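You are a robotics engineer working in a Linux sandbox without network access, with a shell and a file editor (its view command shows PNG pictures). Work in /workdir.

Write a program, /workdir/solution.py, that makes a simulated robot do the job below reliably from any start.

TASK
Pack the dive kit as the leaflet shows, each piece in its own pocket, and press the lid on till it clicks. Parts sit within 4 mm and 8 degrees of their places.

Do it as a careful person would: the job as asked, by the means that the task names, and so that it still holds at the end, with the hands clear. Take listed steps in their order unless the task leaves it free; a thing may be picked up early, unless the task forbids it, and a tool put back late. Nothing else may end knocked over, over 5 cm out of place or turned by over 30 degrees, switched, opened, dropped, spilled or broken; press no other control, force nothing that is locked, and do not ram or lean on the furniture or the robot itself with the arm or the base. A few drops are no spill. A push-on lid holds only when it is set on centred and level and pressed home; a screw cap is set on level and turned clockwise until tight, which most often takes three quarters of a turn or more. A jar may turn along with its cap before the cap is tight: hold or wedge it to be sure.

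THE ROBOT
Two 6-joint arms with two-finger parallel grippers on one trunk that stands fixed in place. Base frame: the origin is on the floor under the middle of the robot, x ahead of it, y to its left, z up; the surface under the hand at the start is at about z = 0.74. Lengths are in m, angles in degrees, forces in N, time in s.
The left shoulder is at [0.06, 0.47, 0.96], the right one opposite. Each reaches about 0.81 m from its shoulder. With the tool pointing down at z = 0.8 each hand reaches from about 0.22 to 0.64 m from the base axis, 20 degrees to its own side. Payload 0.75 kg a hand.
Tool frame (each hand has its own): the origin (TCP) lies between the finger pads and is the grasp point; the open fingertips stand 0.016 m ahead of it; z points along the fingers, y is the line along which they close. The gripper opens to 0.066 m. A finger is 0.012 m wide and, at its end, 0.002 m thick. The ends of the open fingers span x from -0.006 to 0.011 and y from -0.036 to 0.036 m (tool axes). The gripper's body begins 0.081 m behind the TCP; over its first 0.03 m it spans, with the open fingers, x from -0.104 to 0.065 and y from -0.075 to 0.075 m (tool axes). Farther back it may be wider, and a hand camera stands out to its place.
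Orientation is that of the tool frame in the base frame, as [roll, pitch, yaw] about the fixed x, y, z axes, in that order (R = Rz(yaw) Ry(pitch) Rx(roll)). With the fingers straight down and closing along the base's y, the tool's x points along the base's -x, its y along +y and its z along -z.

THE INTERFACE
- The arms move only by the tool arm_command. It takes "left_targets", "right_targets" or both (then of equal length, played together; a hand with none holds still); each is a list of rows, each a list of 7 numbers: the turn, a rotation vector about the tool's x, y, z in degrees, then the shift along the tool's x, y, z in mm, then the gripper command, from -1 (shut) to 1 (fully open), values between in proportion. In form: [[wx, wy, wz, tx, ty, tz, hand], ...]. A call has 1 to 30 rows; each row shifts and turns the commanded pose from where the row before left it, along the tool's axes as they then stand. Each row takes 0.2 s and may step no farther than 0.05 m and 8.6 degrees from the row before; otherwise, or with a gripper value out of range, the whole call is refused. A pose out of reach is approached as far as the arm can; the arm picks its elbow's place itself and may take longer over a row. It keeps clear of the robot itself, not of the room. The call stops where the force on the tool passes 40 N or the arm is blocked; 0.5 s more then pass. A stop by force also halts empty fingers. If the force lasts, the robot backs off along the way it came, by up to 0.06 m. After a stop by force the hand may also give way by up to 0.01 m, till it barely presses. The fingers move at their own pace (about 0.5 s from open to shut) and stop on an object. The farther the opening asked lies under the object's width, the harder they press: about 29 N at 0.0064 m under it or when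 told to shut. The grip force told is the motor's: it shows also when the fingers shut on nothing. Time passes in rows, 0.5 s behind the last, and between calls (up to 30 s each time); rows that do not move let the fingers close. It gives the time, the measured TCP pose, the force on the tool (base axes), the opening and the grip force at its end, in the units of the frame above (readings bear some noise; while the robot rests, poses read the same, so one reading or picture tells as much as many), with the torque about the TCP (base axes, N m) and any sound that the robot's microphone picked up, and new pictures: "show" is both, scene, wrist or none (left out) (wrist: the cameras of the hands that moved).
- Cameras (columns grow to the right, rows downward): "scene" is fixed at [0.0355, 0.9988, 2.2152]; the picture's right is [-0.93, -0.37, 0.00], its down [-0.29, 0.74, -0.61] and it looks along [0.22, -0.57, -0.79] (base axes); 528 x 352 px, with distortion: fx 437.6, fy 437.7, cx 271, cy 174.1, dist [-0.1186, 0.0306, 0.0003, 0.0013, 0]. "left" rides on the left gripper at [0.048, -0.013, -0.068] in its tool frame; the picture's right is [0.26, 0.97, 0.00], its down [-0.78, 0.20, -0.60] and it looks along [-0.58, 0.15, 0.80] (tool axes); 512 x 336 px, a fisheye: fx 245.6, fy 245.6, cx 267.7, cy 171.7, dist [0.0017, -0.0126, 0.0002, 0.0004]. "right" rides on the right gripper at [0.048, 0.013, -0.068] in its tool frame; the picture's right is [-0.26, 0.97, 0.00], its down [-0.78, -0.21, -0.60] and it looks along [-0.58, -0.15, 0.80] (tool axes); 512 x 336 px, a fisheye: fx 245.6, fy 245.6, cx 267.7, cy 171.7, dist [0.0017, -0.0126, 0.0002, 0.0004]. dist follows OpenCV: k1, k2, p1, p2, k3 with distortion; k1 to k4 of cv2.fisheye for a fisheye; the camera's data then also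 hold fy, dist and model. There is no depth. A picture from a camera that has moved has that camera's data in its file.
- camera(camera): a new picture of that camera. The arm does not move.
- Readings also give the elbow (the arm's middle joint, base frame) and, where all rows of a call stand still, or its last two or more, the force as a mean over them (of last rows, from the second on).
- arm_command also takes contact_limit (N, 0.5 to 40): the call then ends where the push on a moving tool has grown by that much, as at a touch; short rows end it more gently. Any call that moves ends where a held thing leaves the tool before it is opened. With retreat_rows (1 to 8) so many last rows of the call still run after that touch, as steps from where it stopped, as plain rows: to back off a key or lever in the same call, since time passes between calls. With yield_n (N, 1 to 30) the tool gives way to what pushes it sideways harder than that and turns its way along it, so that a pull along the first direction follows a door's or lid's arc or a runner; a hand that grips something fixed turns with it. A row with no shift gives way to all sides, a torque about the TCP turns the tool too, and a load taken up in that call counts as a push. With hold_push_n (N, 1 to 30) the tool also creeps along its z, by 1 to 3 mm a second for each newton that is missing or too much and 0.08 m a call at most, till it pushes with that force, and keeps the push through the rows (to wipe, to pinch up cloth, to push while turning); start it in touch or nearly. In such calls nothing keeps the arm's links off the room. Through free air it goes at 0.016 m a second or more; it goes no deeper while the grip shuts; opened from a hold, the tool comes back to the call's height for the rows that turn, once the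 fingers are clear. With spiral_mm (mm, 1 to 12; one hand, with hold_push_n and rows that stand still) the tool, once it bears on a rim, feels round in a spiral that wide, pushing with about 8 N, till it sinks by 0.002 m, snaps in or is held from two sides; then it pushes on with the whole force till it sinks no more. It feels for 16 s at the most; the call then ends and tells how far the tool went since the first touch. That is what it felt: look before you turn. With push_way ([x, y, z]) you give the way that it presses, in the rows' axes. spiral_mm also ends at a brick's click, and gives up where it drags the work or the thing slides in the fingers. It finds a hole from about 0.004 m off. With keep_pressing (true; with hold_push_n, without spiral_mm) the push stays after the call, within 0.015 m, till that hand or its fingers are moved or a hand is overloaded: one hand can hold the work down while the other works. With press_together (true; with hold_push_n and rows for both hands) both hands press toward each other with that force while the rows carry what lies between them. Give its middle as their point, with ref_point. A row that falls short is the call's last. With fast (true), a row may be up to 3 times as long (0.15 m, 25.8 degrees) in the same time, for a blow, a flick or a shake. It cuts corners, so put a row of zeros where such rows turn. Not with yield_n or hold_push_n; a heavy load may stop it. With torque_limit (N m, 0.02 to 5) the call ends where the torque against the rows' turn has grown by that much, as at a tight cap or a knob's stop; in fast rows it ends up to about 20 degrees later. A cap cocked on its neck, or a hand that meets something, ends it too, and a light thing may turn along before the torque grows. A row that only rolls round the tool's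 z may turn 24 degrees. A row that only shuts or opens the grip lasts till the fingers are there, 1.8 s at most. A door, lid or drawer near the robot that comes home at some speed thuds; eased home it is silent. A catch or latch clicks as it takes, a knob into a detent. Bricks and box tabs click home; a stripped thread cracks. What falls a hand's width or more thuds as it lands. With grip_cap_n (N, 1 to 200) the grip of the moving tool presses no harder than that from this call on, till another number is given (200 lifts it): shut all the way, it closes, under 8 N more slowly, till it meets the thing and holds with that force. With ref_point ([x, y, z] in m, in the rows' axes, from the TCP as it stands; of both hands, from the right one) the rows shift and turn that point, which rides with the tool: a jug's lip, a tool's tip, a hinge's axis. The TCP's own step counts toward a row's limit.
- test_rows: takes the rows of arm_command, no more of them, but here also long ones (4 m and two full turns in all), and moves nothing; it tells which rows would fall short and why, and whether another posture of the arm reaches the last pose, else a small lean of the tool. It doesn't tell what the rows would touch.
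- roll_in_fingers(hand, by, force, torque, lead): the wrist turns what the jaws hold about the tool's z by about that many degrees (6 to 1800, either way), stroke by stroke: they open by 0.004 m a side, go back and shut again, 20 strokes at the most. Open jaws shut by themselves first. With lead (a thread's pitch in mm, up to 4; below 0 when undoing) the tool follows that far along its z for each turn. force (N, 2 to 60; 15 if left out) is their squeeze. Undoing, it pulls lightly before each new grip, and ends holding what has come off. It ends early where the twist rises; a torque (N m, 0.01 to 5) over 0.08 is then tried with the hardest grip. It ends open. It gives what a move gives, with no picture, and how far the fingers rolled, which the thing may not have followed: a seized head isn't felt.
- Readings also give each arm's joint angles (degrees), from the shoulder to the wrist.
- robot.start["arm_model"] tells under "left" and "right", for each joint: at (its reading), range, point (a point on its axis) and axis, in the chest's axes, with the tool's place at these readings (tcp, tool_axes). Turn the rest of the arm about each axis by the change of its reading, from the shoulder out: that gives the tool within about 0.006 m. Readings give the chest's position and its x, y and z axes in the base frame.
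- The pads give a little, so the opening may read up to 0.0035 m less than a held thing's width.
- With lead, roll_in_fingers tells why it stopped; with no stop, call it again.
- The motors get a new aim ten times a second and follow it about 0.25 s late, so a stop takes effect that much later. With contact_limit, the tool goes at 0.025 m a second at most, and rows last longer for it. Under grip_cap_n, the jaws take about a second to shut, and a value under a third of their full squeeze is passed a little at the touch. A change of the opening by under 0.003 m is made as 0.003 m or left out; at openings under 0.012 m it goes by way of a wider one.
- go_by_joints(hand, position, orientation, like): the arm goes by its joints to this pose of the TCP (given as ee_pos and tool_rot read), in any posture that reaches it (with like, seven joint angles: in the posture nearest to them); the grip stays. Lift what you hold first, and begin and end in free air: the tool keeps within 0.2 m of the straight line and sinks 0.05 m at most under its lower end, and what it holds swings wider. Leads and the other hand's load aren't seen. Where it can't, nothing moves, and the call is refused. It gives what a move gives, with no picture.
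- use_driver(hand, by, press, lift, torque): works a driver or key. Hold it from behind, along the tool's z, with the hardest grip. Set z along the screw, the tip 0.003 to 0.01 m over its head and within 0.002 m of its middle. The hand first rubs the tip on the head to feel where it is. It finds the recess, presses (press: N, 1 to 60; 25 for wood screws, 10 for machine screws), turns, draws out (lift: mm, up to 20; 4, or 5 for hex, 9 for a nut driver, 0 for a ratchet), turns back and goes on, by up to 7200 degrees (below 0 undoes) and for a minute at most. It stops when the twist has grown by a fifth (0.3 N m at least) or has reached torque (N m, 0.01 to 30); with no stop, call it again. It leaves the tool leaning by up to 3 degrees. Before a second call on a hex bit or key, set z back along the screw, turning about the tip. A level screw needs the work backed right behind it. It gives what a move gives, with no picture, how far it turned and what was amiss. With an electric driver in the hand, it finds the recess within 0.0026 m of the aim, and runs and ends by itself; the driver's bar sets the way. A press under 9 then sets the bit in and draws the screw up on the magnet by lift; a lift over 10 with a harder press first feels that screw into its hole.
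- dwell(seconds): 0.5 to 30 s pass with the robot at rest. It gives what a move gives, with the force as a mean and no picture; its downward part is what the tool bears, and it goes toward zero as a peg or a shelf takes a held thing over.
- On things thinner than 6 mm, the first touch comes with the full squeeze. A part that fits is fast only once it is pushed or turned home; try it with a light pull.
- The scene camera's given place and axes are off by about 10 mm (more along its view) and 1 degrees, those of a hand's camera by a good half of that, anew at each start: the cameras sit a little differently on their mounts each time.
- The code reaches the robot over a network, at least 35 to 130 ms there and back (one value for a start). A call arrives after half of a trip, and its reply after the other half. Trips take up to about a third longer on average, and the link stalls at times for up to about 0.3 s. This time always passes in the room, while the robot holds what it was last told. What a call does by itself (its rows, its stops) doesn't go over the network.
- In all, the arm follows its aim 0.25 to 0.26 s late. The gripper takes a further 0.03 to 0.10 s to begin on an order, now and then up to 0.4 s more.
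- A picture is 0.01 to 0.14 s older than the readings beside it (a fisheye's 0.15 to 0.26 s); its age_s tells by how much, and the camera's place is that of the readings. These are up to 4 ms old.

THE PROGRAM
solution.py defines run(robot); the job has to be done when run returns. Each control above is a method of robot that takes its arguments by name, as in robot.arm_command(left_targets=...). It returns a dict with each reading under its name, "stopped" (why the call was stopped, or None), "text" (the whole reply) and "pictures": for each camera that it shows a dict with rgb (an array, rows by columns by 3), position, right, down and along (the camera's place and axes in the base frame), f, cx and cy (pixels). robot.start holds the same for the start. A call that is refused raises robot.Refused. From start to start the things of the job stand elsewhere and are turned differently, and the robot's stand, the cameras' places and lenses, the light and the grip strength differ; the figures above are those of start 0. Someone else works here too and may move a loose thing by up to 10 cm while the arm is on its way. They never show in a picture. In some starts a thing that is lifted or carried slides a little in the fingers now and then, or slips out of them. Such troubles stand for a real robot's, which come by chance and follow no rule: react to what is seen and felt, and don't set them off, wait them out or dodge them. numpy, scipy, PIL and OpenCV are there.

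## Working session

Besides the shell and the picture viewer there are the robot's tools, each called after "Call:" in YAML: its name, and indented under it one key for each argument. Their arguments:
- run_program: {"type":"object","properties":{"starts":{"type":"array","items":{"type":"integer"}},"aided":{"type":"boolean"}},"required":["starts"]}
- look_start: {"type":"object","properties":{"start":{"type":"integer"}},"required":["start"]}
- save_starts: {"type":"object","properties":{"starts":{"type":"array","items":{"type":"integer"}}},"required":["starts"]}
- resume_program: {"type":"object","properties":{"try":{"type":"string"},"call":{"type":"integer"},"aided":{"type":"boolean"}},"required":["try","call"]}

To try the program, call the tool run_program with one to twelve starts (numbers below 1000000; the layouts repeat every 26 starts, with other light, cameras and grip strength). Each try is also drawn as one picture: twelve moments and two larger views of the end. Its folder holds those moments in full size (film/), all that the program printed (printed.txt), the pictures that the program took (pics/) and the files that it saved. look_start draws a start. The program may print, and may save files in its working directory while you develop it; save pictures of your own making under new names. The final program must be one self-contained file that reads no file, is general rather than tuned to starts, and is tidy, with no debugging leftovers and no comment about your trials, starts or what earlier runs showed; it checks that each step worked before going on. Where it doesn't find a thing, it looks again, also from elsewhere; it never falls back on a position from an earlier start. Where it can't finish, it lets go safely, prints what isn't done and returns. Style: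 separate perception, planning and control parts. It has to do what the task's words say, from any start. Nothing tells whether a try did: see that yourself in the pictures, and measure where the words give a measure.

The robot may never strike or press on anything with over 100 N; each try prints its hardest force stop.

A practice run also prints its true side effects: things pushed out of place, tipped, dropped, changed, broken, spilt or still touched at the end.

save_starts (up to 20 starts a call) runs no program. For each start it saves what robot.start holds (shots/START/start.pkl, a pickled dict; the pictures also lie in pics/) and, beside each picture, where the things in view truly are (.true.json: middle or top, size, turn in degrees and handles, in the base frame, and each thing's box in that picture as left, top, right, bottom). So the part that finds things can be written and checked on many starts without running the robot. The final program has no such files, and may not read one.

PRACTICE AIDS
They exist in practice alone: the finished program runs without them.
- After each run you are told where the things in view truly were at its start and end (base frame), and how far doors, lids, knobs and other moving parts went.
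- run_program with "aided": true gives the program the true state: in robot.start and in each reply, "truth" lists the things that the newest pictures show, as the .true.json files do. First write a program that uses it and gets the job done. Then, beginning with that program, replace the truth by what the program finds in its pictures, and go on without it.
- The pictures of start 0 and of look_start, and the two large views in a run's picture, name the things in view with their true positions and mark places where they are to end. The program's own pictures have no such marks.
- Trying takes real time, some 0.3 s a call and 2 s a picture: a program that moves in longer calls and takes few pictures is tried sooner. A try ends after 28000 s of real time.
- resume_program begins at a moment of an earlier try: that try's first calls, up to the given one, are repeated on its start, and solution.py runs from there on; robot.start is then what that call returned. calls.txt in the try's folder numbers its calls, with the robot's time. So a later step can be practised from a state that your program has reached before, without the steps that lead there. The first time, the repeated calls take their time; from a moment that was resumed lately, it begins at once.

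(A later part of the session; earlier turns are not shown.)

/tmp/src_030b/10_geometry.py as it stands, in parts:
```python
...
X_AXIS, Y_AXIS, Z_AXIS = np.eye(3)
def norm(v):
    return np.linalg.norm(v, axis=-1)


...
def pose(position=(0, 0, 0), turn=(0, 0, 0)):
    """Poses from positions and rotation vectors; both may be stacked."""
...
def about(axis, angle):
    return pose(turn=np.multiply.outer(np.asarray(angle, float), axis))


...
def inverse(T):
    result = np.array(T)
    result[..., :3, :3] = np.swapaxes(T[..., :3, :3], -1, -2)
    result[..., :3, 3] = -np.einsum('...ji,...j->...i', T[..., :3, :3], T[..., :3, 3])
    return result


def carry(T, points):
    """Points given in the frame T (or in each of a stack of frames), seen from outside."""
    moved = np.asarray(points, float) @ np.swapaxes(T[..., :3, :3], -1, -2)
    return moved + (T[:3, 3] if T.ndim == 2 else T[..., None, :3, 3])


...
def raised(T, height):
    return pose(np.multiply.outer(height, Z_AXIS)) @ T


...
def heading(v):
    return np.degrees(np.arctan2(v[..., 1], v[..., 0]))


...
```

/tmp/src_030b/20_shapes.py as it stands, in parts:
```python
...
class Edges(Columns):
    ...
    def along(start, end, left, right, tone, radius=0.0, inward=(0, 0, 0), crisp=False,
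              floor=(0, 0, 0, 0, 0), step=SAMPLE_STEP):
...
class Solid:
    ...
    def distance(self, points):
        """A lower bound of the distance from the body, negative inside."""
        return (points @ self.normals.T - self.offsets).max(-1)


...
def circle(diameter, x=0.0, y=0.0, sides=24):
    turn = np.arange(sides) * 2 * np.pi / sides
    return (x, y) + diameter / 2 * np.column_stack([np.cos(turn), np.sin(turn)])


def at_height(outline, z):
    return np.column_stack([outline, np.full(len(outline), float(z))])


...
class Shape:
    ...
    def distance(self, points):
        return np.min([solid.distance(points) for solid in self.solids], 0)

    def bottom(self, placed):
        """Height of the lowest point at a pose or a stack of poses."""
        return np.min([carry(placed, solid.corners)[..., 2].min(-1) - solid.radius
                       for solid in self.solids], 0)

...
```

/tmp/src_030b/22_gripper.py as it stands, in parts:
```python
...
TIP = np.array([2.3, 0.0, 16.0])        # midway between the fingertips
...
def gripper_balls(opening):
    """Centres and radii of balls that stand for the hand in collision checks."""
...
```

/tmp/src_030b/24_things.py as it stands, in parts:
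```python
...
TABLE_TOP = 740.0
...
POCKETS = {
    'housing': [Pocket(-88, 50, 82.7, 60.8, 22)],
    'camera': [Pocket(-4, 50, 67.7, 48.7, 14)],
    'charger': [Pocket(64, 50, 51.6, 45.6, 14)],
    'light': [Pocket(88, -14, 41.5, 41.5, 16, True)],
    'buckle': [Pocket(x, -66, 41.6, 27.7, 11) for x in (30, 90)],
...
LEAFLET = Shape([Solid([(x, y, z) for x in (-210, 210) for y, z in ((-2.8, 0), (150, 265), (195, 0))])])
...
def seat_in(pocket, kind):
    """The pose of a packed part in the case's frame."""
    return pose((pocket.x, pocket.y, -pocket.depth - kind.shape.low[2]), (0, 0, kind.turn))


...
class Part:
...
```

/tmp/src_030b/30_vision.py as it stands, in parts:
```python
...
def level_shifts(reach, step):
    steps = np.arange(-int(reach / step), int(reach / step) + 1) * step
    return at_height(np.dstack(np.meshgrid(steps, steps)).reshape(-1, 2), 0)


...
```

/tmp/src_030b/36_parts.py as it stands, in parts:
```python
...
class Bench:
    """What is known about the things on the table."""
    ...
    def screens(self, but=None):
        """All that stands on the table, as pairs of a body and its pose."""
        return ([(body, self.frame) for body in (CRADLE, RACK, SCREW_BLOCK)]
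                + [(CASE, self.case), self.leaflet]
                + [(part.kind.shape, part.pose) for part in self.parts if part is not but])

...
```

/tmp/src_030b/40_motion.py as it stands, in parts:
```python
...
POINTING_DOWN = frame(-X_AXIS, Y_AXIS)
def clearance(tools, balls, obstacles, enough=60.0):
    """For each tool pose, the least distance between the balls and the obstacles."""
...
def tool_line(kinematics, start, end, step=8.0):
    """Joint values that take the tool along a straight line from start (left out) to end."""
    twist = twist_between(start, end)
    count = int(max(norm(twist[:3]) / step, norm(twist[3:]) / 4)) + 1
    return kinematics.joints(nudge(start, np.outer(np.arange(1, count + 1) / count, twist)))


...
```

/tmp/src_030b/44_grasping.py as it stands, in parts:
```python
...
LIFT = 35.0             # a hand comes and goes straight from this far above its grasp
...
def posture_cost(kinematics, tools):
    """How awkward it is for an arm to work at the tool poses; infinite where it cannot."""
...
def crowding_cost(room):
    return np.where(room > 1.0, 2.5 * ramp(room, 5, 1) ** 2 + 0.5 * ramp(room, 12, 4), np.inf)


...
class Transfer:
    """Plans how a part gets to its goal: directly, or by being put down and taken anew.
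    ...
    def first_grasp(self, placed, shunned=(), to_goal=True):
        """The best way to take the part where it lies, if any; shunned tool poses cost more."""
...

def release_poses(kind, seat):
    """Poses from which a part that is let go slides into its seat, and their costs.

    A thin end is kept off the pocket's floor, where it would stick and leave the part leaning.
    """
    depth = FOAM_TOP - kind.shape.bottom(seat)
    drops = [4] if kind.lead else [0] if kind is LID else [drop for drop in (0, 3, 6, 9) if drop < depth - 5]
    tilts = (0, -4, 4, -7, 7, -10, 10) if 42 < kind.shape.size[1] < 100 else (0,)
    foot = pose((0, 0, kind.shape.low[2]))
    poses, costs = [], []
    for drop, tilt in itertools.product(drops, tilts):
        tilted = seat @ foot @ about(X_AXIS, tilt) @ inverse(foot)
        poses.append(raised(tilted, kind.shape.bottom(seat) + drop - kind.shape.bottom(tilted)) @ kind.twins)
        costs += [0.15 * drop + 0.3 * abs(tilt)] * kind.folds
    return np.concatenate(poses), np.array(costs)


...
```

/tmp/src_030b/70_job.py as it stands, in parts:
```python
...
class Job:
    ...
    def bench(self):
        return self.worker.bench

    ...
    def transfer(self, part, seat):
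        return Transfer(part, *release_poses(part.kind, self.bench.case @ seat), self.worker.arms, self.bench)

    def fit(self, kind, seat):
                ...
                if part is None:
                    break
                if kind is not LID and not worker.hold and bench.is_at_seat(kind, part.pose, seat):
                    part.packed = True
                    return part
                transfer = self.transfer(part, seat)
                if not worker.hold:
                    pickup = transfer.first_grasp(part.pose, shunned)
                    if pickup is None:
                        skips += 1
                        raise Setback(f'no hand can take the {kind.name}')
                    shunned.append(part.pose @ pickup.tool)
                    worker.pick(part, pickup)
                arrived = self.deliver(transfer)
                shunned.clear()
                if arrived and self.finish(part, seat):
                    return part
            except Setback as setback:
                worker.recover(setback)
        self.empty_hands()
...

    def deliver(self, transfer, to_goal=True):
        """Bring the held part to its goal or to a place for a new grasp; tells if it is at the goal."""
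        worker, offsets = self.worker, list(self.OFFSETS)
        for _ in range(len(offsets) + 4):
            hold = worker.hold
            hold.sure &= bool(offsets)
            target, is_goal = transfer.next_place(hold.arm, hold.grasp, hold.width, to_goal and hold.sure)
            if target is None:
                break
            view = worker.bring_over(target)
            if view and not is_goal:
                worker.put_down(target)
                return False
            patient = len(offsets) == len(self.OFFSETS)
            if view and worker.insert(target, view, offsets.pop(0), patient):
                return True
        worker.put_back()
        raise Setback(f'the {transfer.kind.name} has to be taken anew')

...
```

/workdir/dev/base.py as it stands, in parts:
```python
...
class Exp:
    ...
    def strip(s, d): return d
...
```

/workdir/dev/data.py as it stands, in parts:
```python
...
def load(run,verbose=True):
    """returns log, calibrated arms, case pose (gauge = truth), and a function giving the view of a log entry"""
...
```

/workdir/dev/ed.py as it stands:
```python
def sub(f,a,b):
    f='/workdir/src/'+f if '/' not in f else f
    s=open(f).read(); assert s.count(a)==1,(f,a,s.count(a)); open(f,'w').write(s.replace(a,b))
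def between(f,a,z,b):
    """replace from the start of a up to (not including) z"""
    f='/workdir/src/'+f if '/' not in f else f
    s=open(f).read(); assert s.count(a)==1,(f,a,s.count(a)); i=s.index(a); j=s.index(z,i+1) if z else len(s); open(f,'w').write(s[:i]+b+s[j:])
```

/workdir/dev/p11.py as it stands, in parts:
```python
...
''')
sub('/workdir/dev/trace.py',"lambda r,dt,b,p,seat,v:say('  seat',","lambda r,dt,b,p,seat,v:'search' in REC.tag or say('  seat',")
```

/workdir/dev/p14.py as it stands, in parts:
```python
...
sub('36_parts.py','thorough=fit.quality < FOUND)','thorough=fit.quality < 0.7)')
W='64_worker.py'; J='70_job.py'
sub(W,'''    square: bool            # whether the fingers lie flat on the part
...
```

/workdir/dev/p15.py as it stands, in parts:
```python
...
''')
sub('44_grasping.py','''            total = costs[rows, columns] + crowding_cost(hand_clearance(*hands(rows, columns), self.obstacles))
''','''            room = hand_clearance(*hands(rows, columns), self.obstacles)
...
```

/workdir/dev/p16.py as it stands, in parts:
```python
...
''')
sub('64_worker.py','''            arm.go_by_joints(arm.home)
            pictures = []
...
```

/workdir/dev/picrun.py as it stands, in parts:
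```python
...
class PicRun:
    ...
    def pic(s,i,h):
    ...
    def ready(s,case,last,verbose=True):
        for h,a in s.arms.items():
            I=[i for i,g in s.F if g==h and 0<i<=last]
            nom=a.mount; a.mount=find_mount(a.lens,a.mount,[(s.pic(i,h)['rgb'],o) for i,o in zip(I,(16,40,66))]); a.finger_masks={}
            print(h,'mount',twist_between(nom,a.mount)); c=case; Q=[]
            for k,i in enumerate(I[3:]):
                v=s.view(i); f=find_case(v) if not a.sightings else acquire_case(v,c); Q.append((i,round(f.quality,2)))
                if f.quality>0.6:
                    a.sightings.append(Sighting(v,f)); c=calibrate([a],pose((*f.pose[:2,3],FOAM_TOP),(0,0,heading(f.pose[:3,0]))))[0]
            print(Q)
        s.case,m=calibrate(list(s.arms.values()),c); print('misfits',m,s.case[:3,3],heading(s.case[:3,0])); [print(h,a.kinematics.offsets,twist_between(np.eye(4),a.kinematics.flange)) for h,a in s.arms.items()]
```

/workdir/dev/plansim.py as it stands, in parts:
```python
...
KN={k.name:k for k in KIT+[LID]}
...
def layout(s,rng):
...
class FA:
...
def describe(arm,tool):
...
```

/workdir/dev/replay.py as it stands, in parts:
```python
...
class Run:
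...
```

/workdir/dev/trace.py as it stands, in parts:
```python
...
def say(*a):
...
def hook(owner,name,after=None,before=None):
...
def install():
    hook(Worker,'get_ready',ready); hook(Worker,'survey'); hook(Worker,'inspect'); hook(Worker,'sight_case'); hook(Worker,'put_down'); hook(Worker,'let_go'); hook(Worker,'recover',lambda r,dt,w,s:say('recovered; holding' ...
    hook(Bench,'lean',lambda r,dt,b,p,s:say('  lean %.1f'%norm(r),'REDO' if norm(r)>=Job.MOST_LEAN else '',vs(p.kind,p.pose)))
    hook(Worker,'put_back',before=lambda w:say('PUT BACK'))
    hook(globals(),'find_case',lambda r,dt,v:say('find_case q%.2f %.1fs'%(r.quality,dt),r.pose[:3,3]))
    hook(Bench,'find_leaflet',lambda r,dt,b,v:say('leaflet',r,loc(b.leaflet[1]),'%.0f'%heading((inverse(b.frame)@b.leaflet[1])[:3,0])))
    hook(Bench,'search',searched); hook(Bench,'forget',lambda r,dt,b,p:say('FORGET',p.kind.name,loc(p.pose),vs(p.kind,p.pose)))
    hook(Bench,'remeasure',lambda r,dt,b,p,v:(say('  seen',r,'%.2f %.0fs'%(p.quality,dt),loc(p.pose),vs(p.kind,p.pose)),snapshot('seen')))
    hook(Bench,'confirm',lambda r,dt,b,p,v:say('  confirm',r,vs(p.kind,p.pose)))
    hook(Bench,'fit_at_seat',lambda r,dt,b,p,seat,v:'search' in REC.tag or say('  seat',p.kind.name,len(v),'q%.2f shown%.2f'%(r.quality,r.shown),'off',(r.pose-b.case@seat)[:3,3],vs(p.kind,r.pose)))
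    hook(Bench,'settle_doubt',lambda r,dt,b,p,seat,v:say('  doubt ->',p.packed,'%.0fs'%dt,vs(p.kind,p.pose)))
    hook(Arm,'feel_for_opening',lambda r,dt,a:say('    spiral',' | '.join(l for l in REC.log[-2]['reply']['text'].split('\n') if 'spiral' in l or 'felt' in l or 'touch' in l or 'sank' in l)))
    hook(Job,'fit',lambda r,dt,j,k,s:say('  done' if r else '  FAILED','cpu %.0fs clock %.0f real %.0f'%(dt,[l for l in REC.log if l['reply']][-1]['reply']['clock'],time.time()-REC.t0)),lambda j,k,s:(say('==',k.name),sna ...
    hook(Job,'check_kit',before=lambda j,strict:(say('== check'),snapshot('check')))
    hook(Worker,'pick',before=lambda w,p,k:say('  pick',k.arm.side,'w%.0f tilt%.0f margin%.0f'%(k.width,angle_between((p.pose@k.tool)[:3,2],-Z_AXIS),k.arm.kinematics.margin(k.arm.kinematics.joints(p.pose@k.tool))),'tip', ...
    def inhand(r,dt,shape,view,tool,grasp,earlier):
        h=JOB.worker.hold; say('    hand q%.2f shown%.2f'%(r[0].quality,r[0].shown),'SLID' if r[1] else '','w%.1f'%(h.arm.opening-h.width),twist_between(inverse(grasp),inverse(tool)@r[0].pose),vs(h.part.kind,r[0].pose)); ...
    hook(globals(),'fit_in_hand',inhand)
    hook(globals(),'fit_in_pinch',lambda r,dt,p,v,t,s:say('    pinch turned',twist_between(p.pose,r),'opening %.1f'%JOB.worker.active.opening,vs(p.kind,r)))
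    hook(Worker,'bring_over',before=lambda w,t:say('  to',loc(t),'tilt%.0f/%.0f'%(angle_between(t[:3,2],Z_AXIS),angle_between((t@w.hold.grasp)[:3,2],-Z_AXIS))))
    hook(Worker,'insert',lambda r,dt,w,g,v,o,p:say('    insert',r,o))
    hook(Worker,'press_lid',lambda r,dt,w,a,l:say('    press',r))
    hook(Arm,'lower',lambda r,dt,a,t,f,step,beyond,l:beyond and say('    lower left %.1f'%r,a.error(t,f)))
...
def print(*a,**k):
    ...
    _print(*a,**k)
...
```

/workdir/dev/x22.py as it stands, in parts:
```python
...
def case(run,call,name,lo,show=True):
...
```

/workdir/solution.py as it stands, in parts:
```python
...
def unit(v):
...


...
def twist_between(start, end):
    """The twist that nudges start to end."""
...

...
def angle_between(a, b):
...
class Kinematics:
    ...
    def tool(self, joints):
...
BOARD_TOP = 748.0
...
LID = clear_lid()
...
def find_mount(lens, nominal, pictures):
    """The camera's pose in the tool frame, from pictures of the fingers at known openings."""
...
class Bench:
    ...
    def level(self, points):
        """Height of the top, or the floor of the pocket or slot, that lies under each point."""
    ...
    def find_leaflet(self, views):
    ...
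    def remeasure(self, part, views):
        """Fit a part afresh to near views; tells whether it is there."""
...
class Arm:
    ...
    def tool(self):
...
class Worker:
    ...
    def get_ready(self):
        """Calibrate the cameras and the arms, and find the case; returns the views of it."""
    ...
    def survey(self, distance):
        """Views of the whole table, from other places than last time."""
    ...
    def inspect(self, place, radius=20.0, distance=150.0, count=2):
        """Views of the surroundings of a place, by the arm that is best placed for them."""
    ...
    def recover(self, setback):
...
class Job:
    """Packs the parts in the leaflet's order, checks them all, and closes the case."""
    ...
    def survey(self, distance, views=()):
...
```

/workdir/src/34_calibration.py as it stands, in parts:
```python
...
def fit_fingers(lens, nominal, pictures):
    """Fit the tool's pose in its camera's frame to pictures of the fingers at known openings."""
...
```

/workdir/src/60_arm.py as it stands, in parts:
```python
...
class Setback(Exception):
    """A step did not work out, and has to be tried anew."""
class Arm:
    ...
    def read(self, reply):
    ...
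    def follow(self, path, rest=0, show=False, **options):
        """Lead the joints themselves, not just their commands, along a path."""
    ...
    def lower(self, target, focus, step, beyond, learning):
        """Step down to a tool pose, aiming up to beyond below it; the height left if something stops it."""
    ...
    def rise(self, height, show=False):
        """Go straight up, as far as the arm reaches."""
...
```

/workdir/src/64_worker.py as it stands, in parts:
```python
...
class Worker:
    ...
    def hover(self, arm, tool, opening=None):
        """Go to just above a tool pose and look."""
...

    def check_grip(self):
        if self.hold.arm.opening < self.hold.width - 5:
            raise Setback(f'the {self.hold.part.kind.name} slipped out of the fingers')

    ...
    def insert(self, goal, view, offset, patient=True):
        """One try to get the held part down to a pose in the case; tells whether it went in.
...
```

```bash
cd /workdir/dev; cat > p17.py <<'EOF'
from ed import *
between('44_grasping.py','def release_poses(','def release_poses(' ,'') if False else None
sub('44_grasping.py','''def release_poses(kind, seat):''','''SHUT = 2.0


@dataclass
class Tow:
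    """A stroke of the shut fingertips on top of a part, which draws it along."""
    arm: object
    tool: np.ndarray
    shift: np.ndarray


def touches(part, shoulder):
    """Poses of a shut hand that leans out from a shoulder onto a part's top, and how poor each is."""
    shape, centre = part.kind.shape, part.pose[:3, 3]
    columns = centre + level_shifts(24, 6)[:, None] + np.outer(np.arange(50, -20, -1), Z_AXIS)
    inside = shape.distance(carry(inverse(part.pose), columns)) < 0
    tops = columns[np.arange(len(columns)), inside.argmax(1)][inside.any(1)]
    costs = 0.2 * norm((tops - centre)[:, :2]) + 0.2 * (tops[:, 2].max() - tops[:, 2])
    tops, costs = tops[np.argsort(costs)[:16]], np.sort(costs)[:16]
    turns = np.array([about(Z_AXIS, heading(centre - shoulder) + swing) @ about(Y_AXIS, -tilt)
                      @ about(Z_AXIS, roll) @ POINTING_DOWN
                      for swing in (0, -25, 25) for tilt in range(15, 66, 5) for roll in (0, 90, -90)])
    tools = (pose(tops)[:, None] @ turns @ pose(-TIP)).reshape(-1, 4, 4)
    sunk = -clearance(tools, gripper_balls(SHUT), [(shape, part.pose)])
    return raised(tools, sunk), np.where(sunk < 5, np.repeat(costs, len(turns)), np.inf)


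def plan_tow(part, transfer, bench):
    """The best way, if any, to draw a part that no hand can take to where one can."""
    shape, centre = part.kind.shape, part.pose[:3, 3]
    arm = min(transfer.arms, key=lambda arm: norm(arm.kinematics.shoulder - centre))
    tools, costs = touches(part, arm.kinematics.shoulder)
    ways = at_height(circle(2, sides=16), 0)
    shifts = np.vstack([distance * ways for distance in (35, 60)])
    for shift in shifts[np.argsort(norm(centre + shifts - arm.kinematics.shoulder))]:
        steps = pose(np.outer(np.linspace(0, 1, 5), shift))
        path = steps @ part.pose
        room = clearance(path, shape.balls, bench.screens(part), 4.0)
        if room.min() < room[0] - 1 or bench.hover(shape, path).min() < -4:
            continue
        total = costs + posture_cost(arm.kinematics, tools) + posture_cost(arm.kinematics, steps[-1] @ tools)
        for step in steps[::2]:
            left = np.isfinite(total)
            if left.any():
                total[left] += crowding_cost(
                    clearance(step @ tools[left], gripper_balls(SHUT), transfer.obstacles, 12.0))
        if np.isfinite(total).any() and transfer.first_grasp(path[-1]):
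            return Tow(arm, tools[total.argmin()], shift)
    return None


def release_poses(kind, seat):''')
sub('64_worker.py','''    def check_grip(self):''','''    def tow(self, part, tow):
        """Press lightly on a part and draw it along the table."""
        arm = tow.arm
        self.hover(arm, raised(tow.tool, LIFT), SHUT)
        arm.lower(raised(tow.tool, 5.0), TIP, 9, 0, 0.4)
        arm.lower(tow.tool, TIP, 3, 6, 0.0)
        arm.load = -4.0
        arm.follow([arm.joints], rest=2)
        arm.follow(tool_line(arm.kinematics, arm.tool, pose(tow.shift) @ arm.tool, step=4.0), rest=2)
        arm.load = 0.0
        arm.rise(LIFT)
        part.pose = pose(tow.shift) @ part.pose

    def check_grip(self):''')
sub('70_job.py','''                    if pickup is None:
                        skips += 1
                        raise Setback(f'no hand can take the {kind.name}')
''','''                    if pickup is None:
                        skips += not self.bring_in_reach(part, transfer)
                        continue
''')
sub('70_job.py','''    def deliver(self, transfer, to_goal=True):''','''    def bring_in_reach(self, part, transfer):
        """Tow a part that no hand can take; tells whether there was a way to."""
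        print(f'No hand can take the {part.kind.name} where it lies.')
        tow = plan_tow(part, transfer, self.bench)
        if tow:
            self.worker.tow(part, tow)
        return tow is not None

    def deliver(self, transfer, to_goal=True):''')
EOF
python p17.py; cd ..; cat > dev/x33.py <<'EOF'
import sys; sys.path.insert(0,'dev')
from plansim import *
rng=np.random.default_rng(0); case,parts=layout(12,rng); arms=[FA(h,rng) for h in ('left','right')]
for a in arms: a.kinematics.offsets*=0
b=Bench(case); b.leaflet=(LEAFLET,case@pose((90,222,-48)))
for name in sys.argv[1:]:
    kind=KN[name]; seat=case@seat_in(POCKETS[name][0],kind); b.parts=[]
    rest=kind.rests[1 if name in ('battery','red filter') else 0]; part=Part(kind,np.eye(4)); tr=Transfer(part,*release_poses(kind,seat),arms,b)
    for r in (750,770,785,800,815):
      for yaw in (0,50):
        part.pose=pose((60+r*np.cos(.1),-470+r*np.sin(.1),TABLE_TOP-kind.shape.bottom(rest)),(0,0,yaw+5.7))@rest; t0=time.time()
        g=tr.first_grasp(part.pose); t=None if g else plan_tow(part,tr,b)
        print(name,r,yaw,'grasp' if g else t and (describe(t.arm,t.tool),str(t.shift.round()),str((carry(t.tool,TIP)-part.pose[:3,3]).round())),'%.0fs'%(time.time()-t0),flush=True)
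EOF
(timeout 550 python dev/x33.py camera 'red filter' > /tmp/a.txt 2>&1 & timeout 550 python dev/x33.py screw battery > /tmp/b.txt 2>&1; wait); cat /tmp/a.txt /tmp/b.txt
```

```text
camera 750 0 grasp 1s
camera 750 50 ('r t50 m 3 e43', '[-35.   0.   0.]', '[-6.  0. 13.]') 33s
camera 770 0 grasp 1s
camera 770 50 None 2s
camera 785 0 None 2s
camera 785 50 None 2s
camera 800 0 None 2s
camera 800 50 None 1s
camera 815 0 None 2s
camera 815 50 None 1s
red filter 750 0 None 23s
red filter 750 50 ('r t50 m 3 e47', '[-25. -25.   0.]', '[-12.  -6.   9.]') 1s
red filter 770 0 None 1s
red filter 770 50 None 1s
red filter 785 0 None 1s
red filter 785 50 None 1s
red filter 800 0 None 1s
red filter 800 50 None 1s
red filter 815 0 None 1s
red filter 815 50 None 1s
screw 750 0 None 9s
screw 750 50 ('r t45 m 1 e42', '[-60.   0.   0.]', '[-18.  12.   0.]') 1s
screw 770 0 None 0s
screw 770 50 None 0s
screw 785 0 None 0s
screw 785 50 None 0s
screw 800 0 None 0s
screw 800 50 None 0s
screw 815 0 None 0s
screw 815 50 None 0s
battery 750 0 None 58s
battery 750 50 ('r t50 m 3 e46', '[-25. -25.   0.]', '[-12.   0.   9.]') 3s
battery 770 0 None 1s
battery 770 50 None 1s
battery 785 0 None 1s
battery 785 50 None 1s
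battery 800 0 None 2s
battery 800 50 None 2s
battery 815 0 None 2s
battery 815 50 None 2s
```

```bash
cd /workdir; python - <<'EOF'
import pickle
s=pickle.load(open('shots/12/start.pkl','rb'))
for j in s['arm_model']['right']['joints'] if 'joints' in s['arm_model']['right'] else s['arm_model']['right'].items(): print(j)
EOF
grep -l "test_rows" dev/*.py | head; grep -n "70\.4\|HIGHEST" dev/*.py | head
```

```text
('at', [24.98, -3.15, 0.0, 99.69, -0.05, 84.07, 24.78])
('range', [[-175.0, 175.0], [-104.0, 70.0], [0.0, 0.0], [2.0, 178.0], [-175.0, 175.0], [-105.0, 126.0], [-175.0, 175.0]])
('point', [[0.06, -0.47, -0.0481], [0.06, -0.47, 0.0], [0.06, -0.47, 0.0], [0.099, -0.4518, 0.3028], [0.2791, -0.3679, 0.28], [0.3691, -0.326, 0.2686], [0.3682, -0.3265, 0.1639]])
('axis', [[0.0, 0.0, 1.0], [-0.4223, 0.9065, 0.0], [0.0, 0.0, 0.0], [-0.4223, 0.9065, 0.0], [0.9006, 0.4195, -0.114], [-0.4223, 0.9064, -0.0008], [-0.0094, -0.0053, -0.9999]])
('slides', [False, False, False, False, False, False, False])
('tcp', [0.3673, -0.327, 0.0689])
('tool_axes', [[-1.0, -0.0027, 0.0086], [-0.0027, 1.0, -0.0052], [-0.0086, -0.0053, -0.9999]])
dev/e15.py
dev/p4.py:14:sub('10_geometry.py','[170.0, 68.5, 165.0','[170.0, 70.4, 165.0')
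```

```bash
cd /workdir/dev; python - <<'EOF'
from ed import *
sub('44_grasping.py','''    ways = at_height(circle(2, sides=16), 0)
    shifts = np.vstack([distance * ways for distance in (35, 60)])
    for shift in shifts[np.argsort(norm(centre + shifts - arm.kinematics.shoulder))]:
        steps = pose(np.outer(np.linspace(0, 1, 5), shift))
''','''    inward = unit((arm.kinematics.shoulder - centre) * (1, 1, 0))
    for swing, distance in itertools.product((0, 20, -20, 40, -40, 65, -65, 90, -90, 180), (50, 30, 80, 120)):
        shift = distance * about(Z_AXIS, swing)[:3, :3] @ inward
        steps = pose(np.outer(np.linspace(0, 1, 7), shift))
''')
sub('44_grasping.py','for step in steps[::2]:','for step in steps[::3]:')
EOF
cat build.sh; cat > /workdir/dev/exp_tow.py <<'EOF'

def tow_run(self):
    views = self.worker.get_ready(); self.bench.find_leaflet(views); self.survey(280.0, views); w=self.worker; b=self.bench
    P=[p for p in b.parts if p.kind is not LID and b.level(p.pose[None,:3,3])[0]<=BOARD_TOP and abs(p.kind.shape.bottom(p.pose)-744)<7]
    P.sort(key=lambda p:-min(norm(p.pose[:3,3]-a.kinematics.shoulder) for a in w.arms))
    for p in P[:7]:
        if w.clock>900: break
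        try:
            b.remeasure(p,w.inspect(p.pose[:3,3])); seat=[s for k,s in self.seats if k is p.kind][0]
            t=plan_tow(p,self.transfer(p,seat),b); P0=p.pose.copy()
            if not t: say('TOW none',p.kind.name); continue
            w.tow(p,t); a=t.arm
            ok=b.remeasure(p,w.inspect(p.pose[:3,3],radius=60,distance=190,count=2)); 
            if not ok: p.pose=P0; ok=b.remeasure(p,w.inspect(p.pose[:3,3],radius=60,distance=190,count=2))
            _print('TOW',p.kind.name,'r%.0f'%norm((P0[:3,3]-a.kinematics.shoulder)[:2]),'tilt%.0f'%angle_between(t.tool[:3,2],-Z_AXIS),'shift',t.shift,ok,'went',twist_between(P0,p.pose))
        except Setback as s: w.recover(s)
Job.run=tow_run
EOF
cd /workdir; dev/build.sh dev/trace.py dev/exp_tow.py; tail -5 solution.py
```

```text
#!/bin/bash
# build.sh [extra files]: src + extras -> solution.py
cd /workdir; cat src/*.py "$@" > solution.py; python -m py_compile solution.py
            ok=b.remeasure(p,w.inspect(p.pose[:3,3],radius=60,distance=190,count=2)); 
            if not ok: p.pose=P0; ok=b.remeasure(p,w.inspect(p.pose[:3,3],radius=60,distance=190,count=2))
            _print('TOW',p.kind.name,'r%.0f'%norm((P0[:3,3]-a.kinematics.shoulder)[:2]),'tilt%.0f'%angle_between(t.tool[:3,2],-Z_AXIS),'shift',t.shift,ok,'went',twist_between(P0,p.pose))
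        except Setback as s: w.recover(s)
Job.run=tow_run
```

Call:
run_program:
  starts: [116,9]
  aided: true

```text
start 116: the simulator could not run this start; take another

start 9: the simulator could not run this start; take another
```

```bash
cd /workdir; ls -d runs/03*; for d in runs/031*; do ls $d; tail -3 $d/trace.txt; tail -3 $d/printed.txt; tail -2 $d/calls.txt; done; free -m; df -h /workdir /tmp | cat; du -sh runs; ps aux --sort=-rss | head -5 | cut -c1-150
```

```text
runs/030_start104
runs/030_start108
runs/030_start110
runs/030_start112
runs/030_start114
runs/030_start116
               total        used        free      shared  buff/cache   available
Mem:            3984         381        3360          13         492        3603
Swap:              0           0           0
Filesystem      Size  Used Avail Use% Mounted on
/dev/vda        252G   15G   68G  18% /
/dev/vda        252G   15G   68G  18% /
12G	runs
USER       PID %CPU %MEM    VSZ   RSS TTY      STAT START   TIME COMMAND
root         1  0.3  0.3  67212 15072 ?        S<Ll  2026   5:34 /process_api --firecracker-init --addr 0.0.0.0:2024 --max-ws-buffer-size 32768 --bloc
agent      449  0.0  0.1   6040  4828 ?        Ss    2026   0:01 bash /dev/fd/3
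agent    13165  0.0  0.1   7112  4228 ?        R    05:20   0:00 ps aux --sort=-rssls: cannot access 'runs/031*': No such file or directory
tail: cannot open 'runs/031*/trace.txt' for reading: No such file or directory
tail: cannot open 'runs/031*/printed.txt' for reading: No such file or directory
tail: cannot open 'runs/031*/calls.txt' for reading: No such file or directory
```

Call:
run_program:
  starts: [142,127]
  aided: true

```text
start 142: the program ran to its end; ended at 512 s after 168 calls; force stops 0; side effects: none; picture: runs/032_start142/film.png
truly, at the start (base frame, m): silver housing middle [0.652, -0.239, 0.768], turned 104.0 degrees; kit camera middle [0.748, -0.33, 0.755], turned 145.0 degrees; twin charger middle [0.591, -0.442, 0.762], turned 76.0 degrees; yellow float middle [0.351, 0.002, 0.762], turned -128.0 degrees; green dive light middle [0.405, -0.295, 0.763], turned 45.0 degrees; blue buckle middle [0.367, -0.391, 0.761], turned -103.0 degrees; blue buckle middle [0.341, -0.263, 0.761], turned 167.0 degrees; red filter middle [0.5, -0.26, 0.774], turned 0.0 degrees; purple filter middle [0.5, -0.29, 0.774], turned 0.0 degrees; orange filter middle [0.5, -0.23, 0.774], turned 0.0 degrees; white battery middle [0.398, -0.525, 0.757], turned 165.0 degrees; white battery middle [0.5, -0.365, 0.769], turned 0.0 degrees; white battery middle [0.5, -0.395, 0.769], turned 0.0 degrees; black knob screw middle [0.664, -0.501, 0.76], turned -72.0 degrees; black knob screw middle [0.379, -0.564, 0.762], turned 69.0 degrees; clear case lid middle [0.475, 0.251, 0.779], turned -177.0 degrees
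truly, at the end (base frame, m): silver housing middle [0.64, -0.244, 0.768], turned 100.0 degrees; kit camera middle [0.704, -0.34, 0.755], turned 145.0 degrees; twin charger middle [0.562, -0.443, 0.762], turned 76.0 degrees; yellow float middle [0.329, 0.037, 0.762], turned -128.0 degrees; green dive light middle [0.405, -0.296, 0.763], turned 45.0 degrees; blue buckle middle [0.367, -0.391, 0.761], turned -103.0 degrees; blue buckle middle [0.344, -0.261, 0.761], turned 168.0 degrees; red filter middle [0.5, -0.26, 0.774], turned 0.0 degrees; purple filter middle [0.5, -0.29, 0.774], turned 0.0 degrees; orange filter middle [0.5, -0.23, 0.774], turned 0.0 degrees; white battery middle [0.398, -0.525, 0.757], turned 165.0 degrees; white battery middle [0.5, -0.365, 0.769], turned 0.0 degrees; white battery middle [0.5, -0.395, 0.769], turned 0.0 degrees; black knob screw middle [0.619, -0.498, 0.76], turned -76.0 degrees; black knob screw middle [0.379, -0.564, 0.762], turned 69.0 degrees; clear case lid middle [0.475, 0.251, 0.779], turned -177.0 degrees
TOW camera r716 tilt40 shift [-49.1  -9.7   0. ] True went [-44.  -10.4   0.2  -0.    0.    0.1]
TOW housing r648 tilt25 shift [-46.8 -17.7   0. ] True went [-12.6  -5.2   0.4   0.1  -0.3  -4.4]
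TOW screw r618 tilt15 shift [-49.9   2.7   0. ] True went [-44.1   3.4  -0.3   0.   -0.   -4.6]
TOW float r558 tilt15 shift [-27.1  42.    0. ] True went [-22.4  35.1   0.    0.    0.2   0. ]
TOW charger r546 tilt15 shift [-30.   -1.4   0. ] True went [-30.2  -1.3  -0.1  -0.1   0.   -0.1]
TOW light r398 tilt15 shift [-45.  -21.8   0. ] True went [-0.7 -0.8 -0.2  0.  -0.  -0.8]
TOW buckle r359 tilt15 shift [-40.9 -28.8   0. ] True went [ 2.8  1.  -0.3 -1.1  0.2  0.1]
Not packed: housing, camera, charger, light, buckle, buckle, float, red filter, purple filter, orange filter, battery, battery, battery, screw, screw
The lid is not on.

start 127: the program ran to its end; ended at 523 s after 165 calls; force stops 0; side effects: none; picture: runs/032_start127/film.png
truly, at the start (base frame, m): silver housing middle [0.349, -0.104, 0.768], turned 118.0 degrees; kit camera middle [0.772, -0.325, 0.755], turned -178.0 degrees; twin charger middle [0.705, -0.522, 0.754], turned -75.0 degrees; yellow float middle [0.385, -0.318, 0.762], turned -65.0 degrees; green dive light middle [0.577, -0.524, 0.759], turned 59.0 degrees; blue buckle middle [0.428, -0.593, 0.753], turned -163.0 degrees; blue buckle middle [0.578, -0.232, 0.761], turned 47.0 degrees; red filter middle [0.5, -0.26, 0.774], turned 0.0 degrees; purple filter middle [0.5, -0.29, 0.774], turned 0.0 degrees; orange filter middle [0.5, -0.23, 0.774], turned 0.0 degrees; white battery middle [0.497, -0.186, 0.765], turned -14.0 degrees; white battery middle [0.5, -0.365, 0.769], turned 0.0 degrees; white battery middle [0.5, -0.395, 0.769], turned 0.0 degrees; black knob screw middle [0.47, -0.486, 0.761], turned 169.0 degrees; black knob screw middle [0.371, -0.476, 0.77], turned 141.0 degrees; clear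 case lid middle [0.5, 0.258, 0.779], turned 0.0 degrees
truly, at the end (base frame, m): silver housing middle [0.348, -0.105, 0.768], turned 118.0 degrees; kit camera middle [0.726, -0.335, 0.755], turned -177.0 degrees; twin charger middle [0.66, -0.535, 0.754], turned -77.0 degrees; yellow float middle [0.385, -0.318, 0.762], turned -65.0 degrees; green dive light middle [0.582, -0.53, 0.755], turned 29.0 degrees; blue buckle middle [0.428, -0.593, 0.753], turned -163.0 degrees; blue buckle middle [0.566, -0.257, 0.761], turned 47.0 degrees; red filter middle [0.5, -0.26, 0.774], turned 0.0 degrees; purple filter middle [0.5, -0.29, 0.774], turned 0.0 degrees; orange filter middle [0.5, -0.23, 0.774], turned 0.0 degrees; white battery middle [0.476, -0.187, 0.753], turned -11.0 degrees; white battery middle [0.5, -0.365, 0.769], turned 0.0 degrees; white battery middle [0.5, -0.395, 0.769], turned 0.0 degrees; black knob screw middle [0.469, -0.485, 0.76], turned 175.0 degrees; black knob screw middle [0.371, -0.476, 0.77], turned 141.0 degrees; clear case lid middle [0.5, 0.258, 0.779], turned 0.0 degrees
TOW camera r725 tilt40 shift [-49.   -9.7   0. ] True went [-46.8  -9.7   0.3   0.1   0.   -0.1]
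TOW charger r645 tilt25 shift [-48.3 -13.    0. ] True went [-45.8 -12.7  -0.1   0.1  -0.1  -2.3]
TOW buckle r568 tilt15 shift [-12.9 -27.1   0. ] True went [-11.5 -24.5  -0.   -0.    0.    0.1]
TOW battery r519 tilt15 shift [-29.2  -6.7   0. ] True went [ -20.9   -1.   -11.3   27.2  122.7 -125.5]
TOW light r518 tilt15 shift [-49.7   5.5   0. ] True went [  4.7  -5.4  -3.8 -15.8   0.3   0.1]
TOW housing r465 tilt15 shift [-31.  -39.2   0. ] True went [-0.8 -1.   0.5 -0.2 -0.   0.8]
TOW screw r408 tilt15 shift [ -2.2 -50.    0. ] True went [-1.4  1.2 -0.1  0.   0.   6.5]
Not packed: housing, camera, charger, light, buckle, buckle, float, red filter, purple filter, orange filter, battery, battery, battery, screw, screw
The lid is not on.
```

```bash
cd /workdir/dev; cat > x34.py <<'EOF'
from replay import *
for run in ('032_start142','032_start127'):
    R=Run(run); L=R.log; tr=[l for l in open(f'/workdir/runs/{run}/trace.txt') if 'lower left' in l]
    for l in tr:
        i=int(l.split()[0]); h='left' if 'left_targets' in L[i]['kw'] else 'right'; a=R.arms[h]; out=[]
        for k in (i-2,i-1,i,i+1,i+2):
            a.read(L[k]['reply']); out.append('%.1f/%.0f'%(carry(a.tool,TIP)[2],L[k]['reply'][h+'_contact_force'][2]))
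        print(l.strip()[:28],'r%.0f'%norm((a.tool[:3,3]-a.kinematics.shoulder)[:2]),out)
EOF
python x34.py
```

```text
60     lower left 0.6 [-2.8  r652 ['774.6/4', '774.4/6', '773.9/7', '774.1/4', '774.2/-2']
77     lower left 1.8 [-1.5  r591 ['791.5/6', '791.6/7', '791.8/9', '791.6/6', '781.2/-5']
94     lower left 1.0 [-3.   r568 ['768.5/2', '767.1/6', '766.9/8', '766.6/2', '768.5/-1']
111     lower left 1.1 [-2.1 r512 ['778.6/6', '778.8/8', '778.7/11', '778.6/3', '779.2/-1']
125     lower left 0.9 [ 1.1 r513 ['792.5/3', '783.5/3', '779.1/3', '779.2/1', '778.8/-3']
140     lower left 1.3 [-2.1 r348 ['781.1/5', '780.9/13', '780.8/17', '780.8/2', '781.2/-5']
160     lower left 2.2 [-2.8 r311 ['776.3/11', '776.3/15', '776.1/21', '776.2/0', '777.1/-4']
57     lower left 1.4 [-2.5  r661 ['774.3/5', '774.0/4', '773.8/8', '774.0/1', '774.1/-4']
73     lower left 1.0 [-0.9  r593 ['770.2/5', '770.1/4', '769.9/7', '770.0/2', '769.9/-1']
89     lower left 1.4 [-2.8  r547 ['776.2/6', '776.1/8', '776.0/9', '776.3/2', '776.6/-2']
105     lower left 1.0 [-1.4 r488 ['784.4/5', '784.5/7', '784.4/10', '784.3/4', '779.7/-4']
121     lower left 1.9 [-2.5 r464 ['778.2/8', '777.9/11', '777.8/12', '778.0/4', '774.7/-5']
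140     lower left 1.3 [-1.9 r410 ['790.0/7', '789.6/12', '789.5/14', '789.7/3', '787.1/-4']
157     lower left 0.7 [ 1.  r405 ['772.8/4', '770.2/4', '766.4/5', '766.4/-0', '762.2/3']
```

```bash
cd /workdir/dev; python - <<'EOF'
from ed import *
sub('64_worker.py','''        arm.load = -4.0
''','''        arm.load = -7.0
''')
EOF
cd ../runs; for f in 02[0-9]*/trace.txt 019*/trace.txt; do grep -B3 "left the tool\|slipped out" $f | grep -v "PRINT Setback: stopped" | cut -c1-100 | sed "s#^#${f%/trace.txt} #" | tail -4; done | grep -v "confirm\|  seen" | head -70
```

```text
023_start4  242     hand q0.75 shown0.83  w-1.2 [ 0.2 -0.2  0.1 -0.1  0.1 -0. ] err[-0.1 -0.4  0.3] yaw0.0 tilt
023_start4  242   to [ 88 -14  -1] tilt0/10
023_start4  243 STOPPED stopped in row 6 (right hand): the held thing left the tool; the commanded pose is now 
024_start9   81     hand q0.91 shown0.84  w-0.6 [ 0.6  0.3 -0.3 -0.5 -0.4  0.1] err[ 0.  -0.2  1.2] yaw-0.4 til
024_start9   81   to [-88  50   7] tilt0/35
024_start9   82 STOPPED stopped in row 5 (left hand): the held thing left the tool; the commanded pose is now t
025_start18  108   pick right w46 tilt40 margin15 tip [17. -0.  1.] 
025_start18  118   to [-4 48 10] tilt7/40
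025_start18  119 STOPPED stopped in row 16 (right hand): the held thing left the tool; the commanded pose is now
028_start15  159   pick right w44 tilt15 margin17 tip [ 0.  0. -2.] 
028_start15  170   to [  30 -146  -26] tilt0/15
028_start15  171 STOPPED stopped in row 5 (right hand): the held thing left the tool; the commanded pose is now 
029_start36 5544     lower left -4.5 [-4.5  9.8  4.5 -0.6  1.3  2.4]
029_start36 5544     insert False (0, 0, 0)
029_start36 5544   to [64 49  4] tilt4/35
029_start36 5545 STOPPED stopped in row 10 (right hand): the held thing left the tool; the commanded pose is now
029_start38  355   pick left w28 tilt10 margin20 tip [ 0. -0. -0.] 
029_start38  365 STOPPED stopped in row 6 (left hand): the held thing left the tool; the commanded pose is now t
```

```bash
cd /workdir; dev/build.sh; awk 'length>110' solution.py; grep -n "find_mount" dev/*.py | cut -d: -f1 | sort -u | tr '\n' ' '; python - <<'EOF'
s=open('/workdir/dev/picrun.py').read()
s=s.replace("a.mount=find_mount(a.lens,a.mount,[(s.pic(i,h)['rgb'],o) for i,o in zip(I,(16,40,66))])","a.mount=inverse(fit_fingers(a.lens,a.mount,[(s.pic(i,h)['rgb'],o) for i,o in zip(I,(16,40,66))]).pose)")
open('/workdir/dev/picrun.py','w').write(s)
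s=open('/workdir/dev/trace.py').read()
s=s.replace("    hook(Worker,'put_back',","    hook(Worker,'tow',before=lambda w,p,t:say('TOW',p.kind.name,t.shift))\n    hook(Worker,'put_back',")
open('/workdir/dev/trace.py','w').write(s)
EOF
rm -rf /tmp/src_033; cp -r src /tmp/src_033
```

```text
dev/common.py dev/data.py dev/p16.py dev/picrun.py dev/x28.py dev/x29.py 
```

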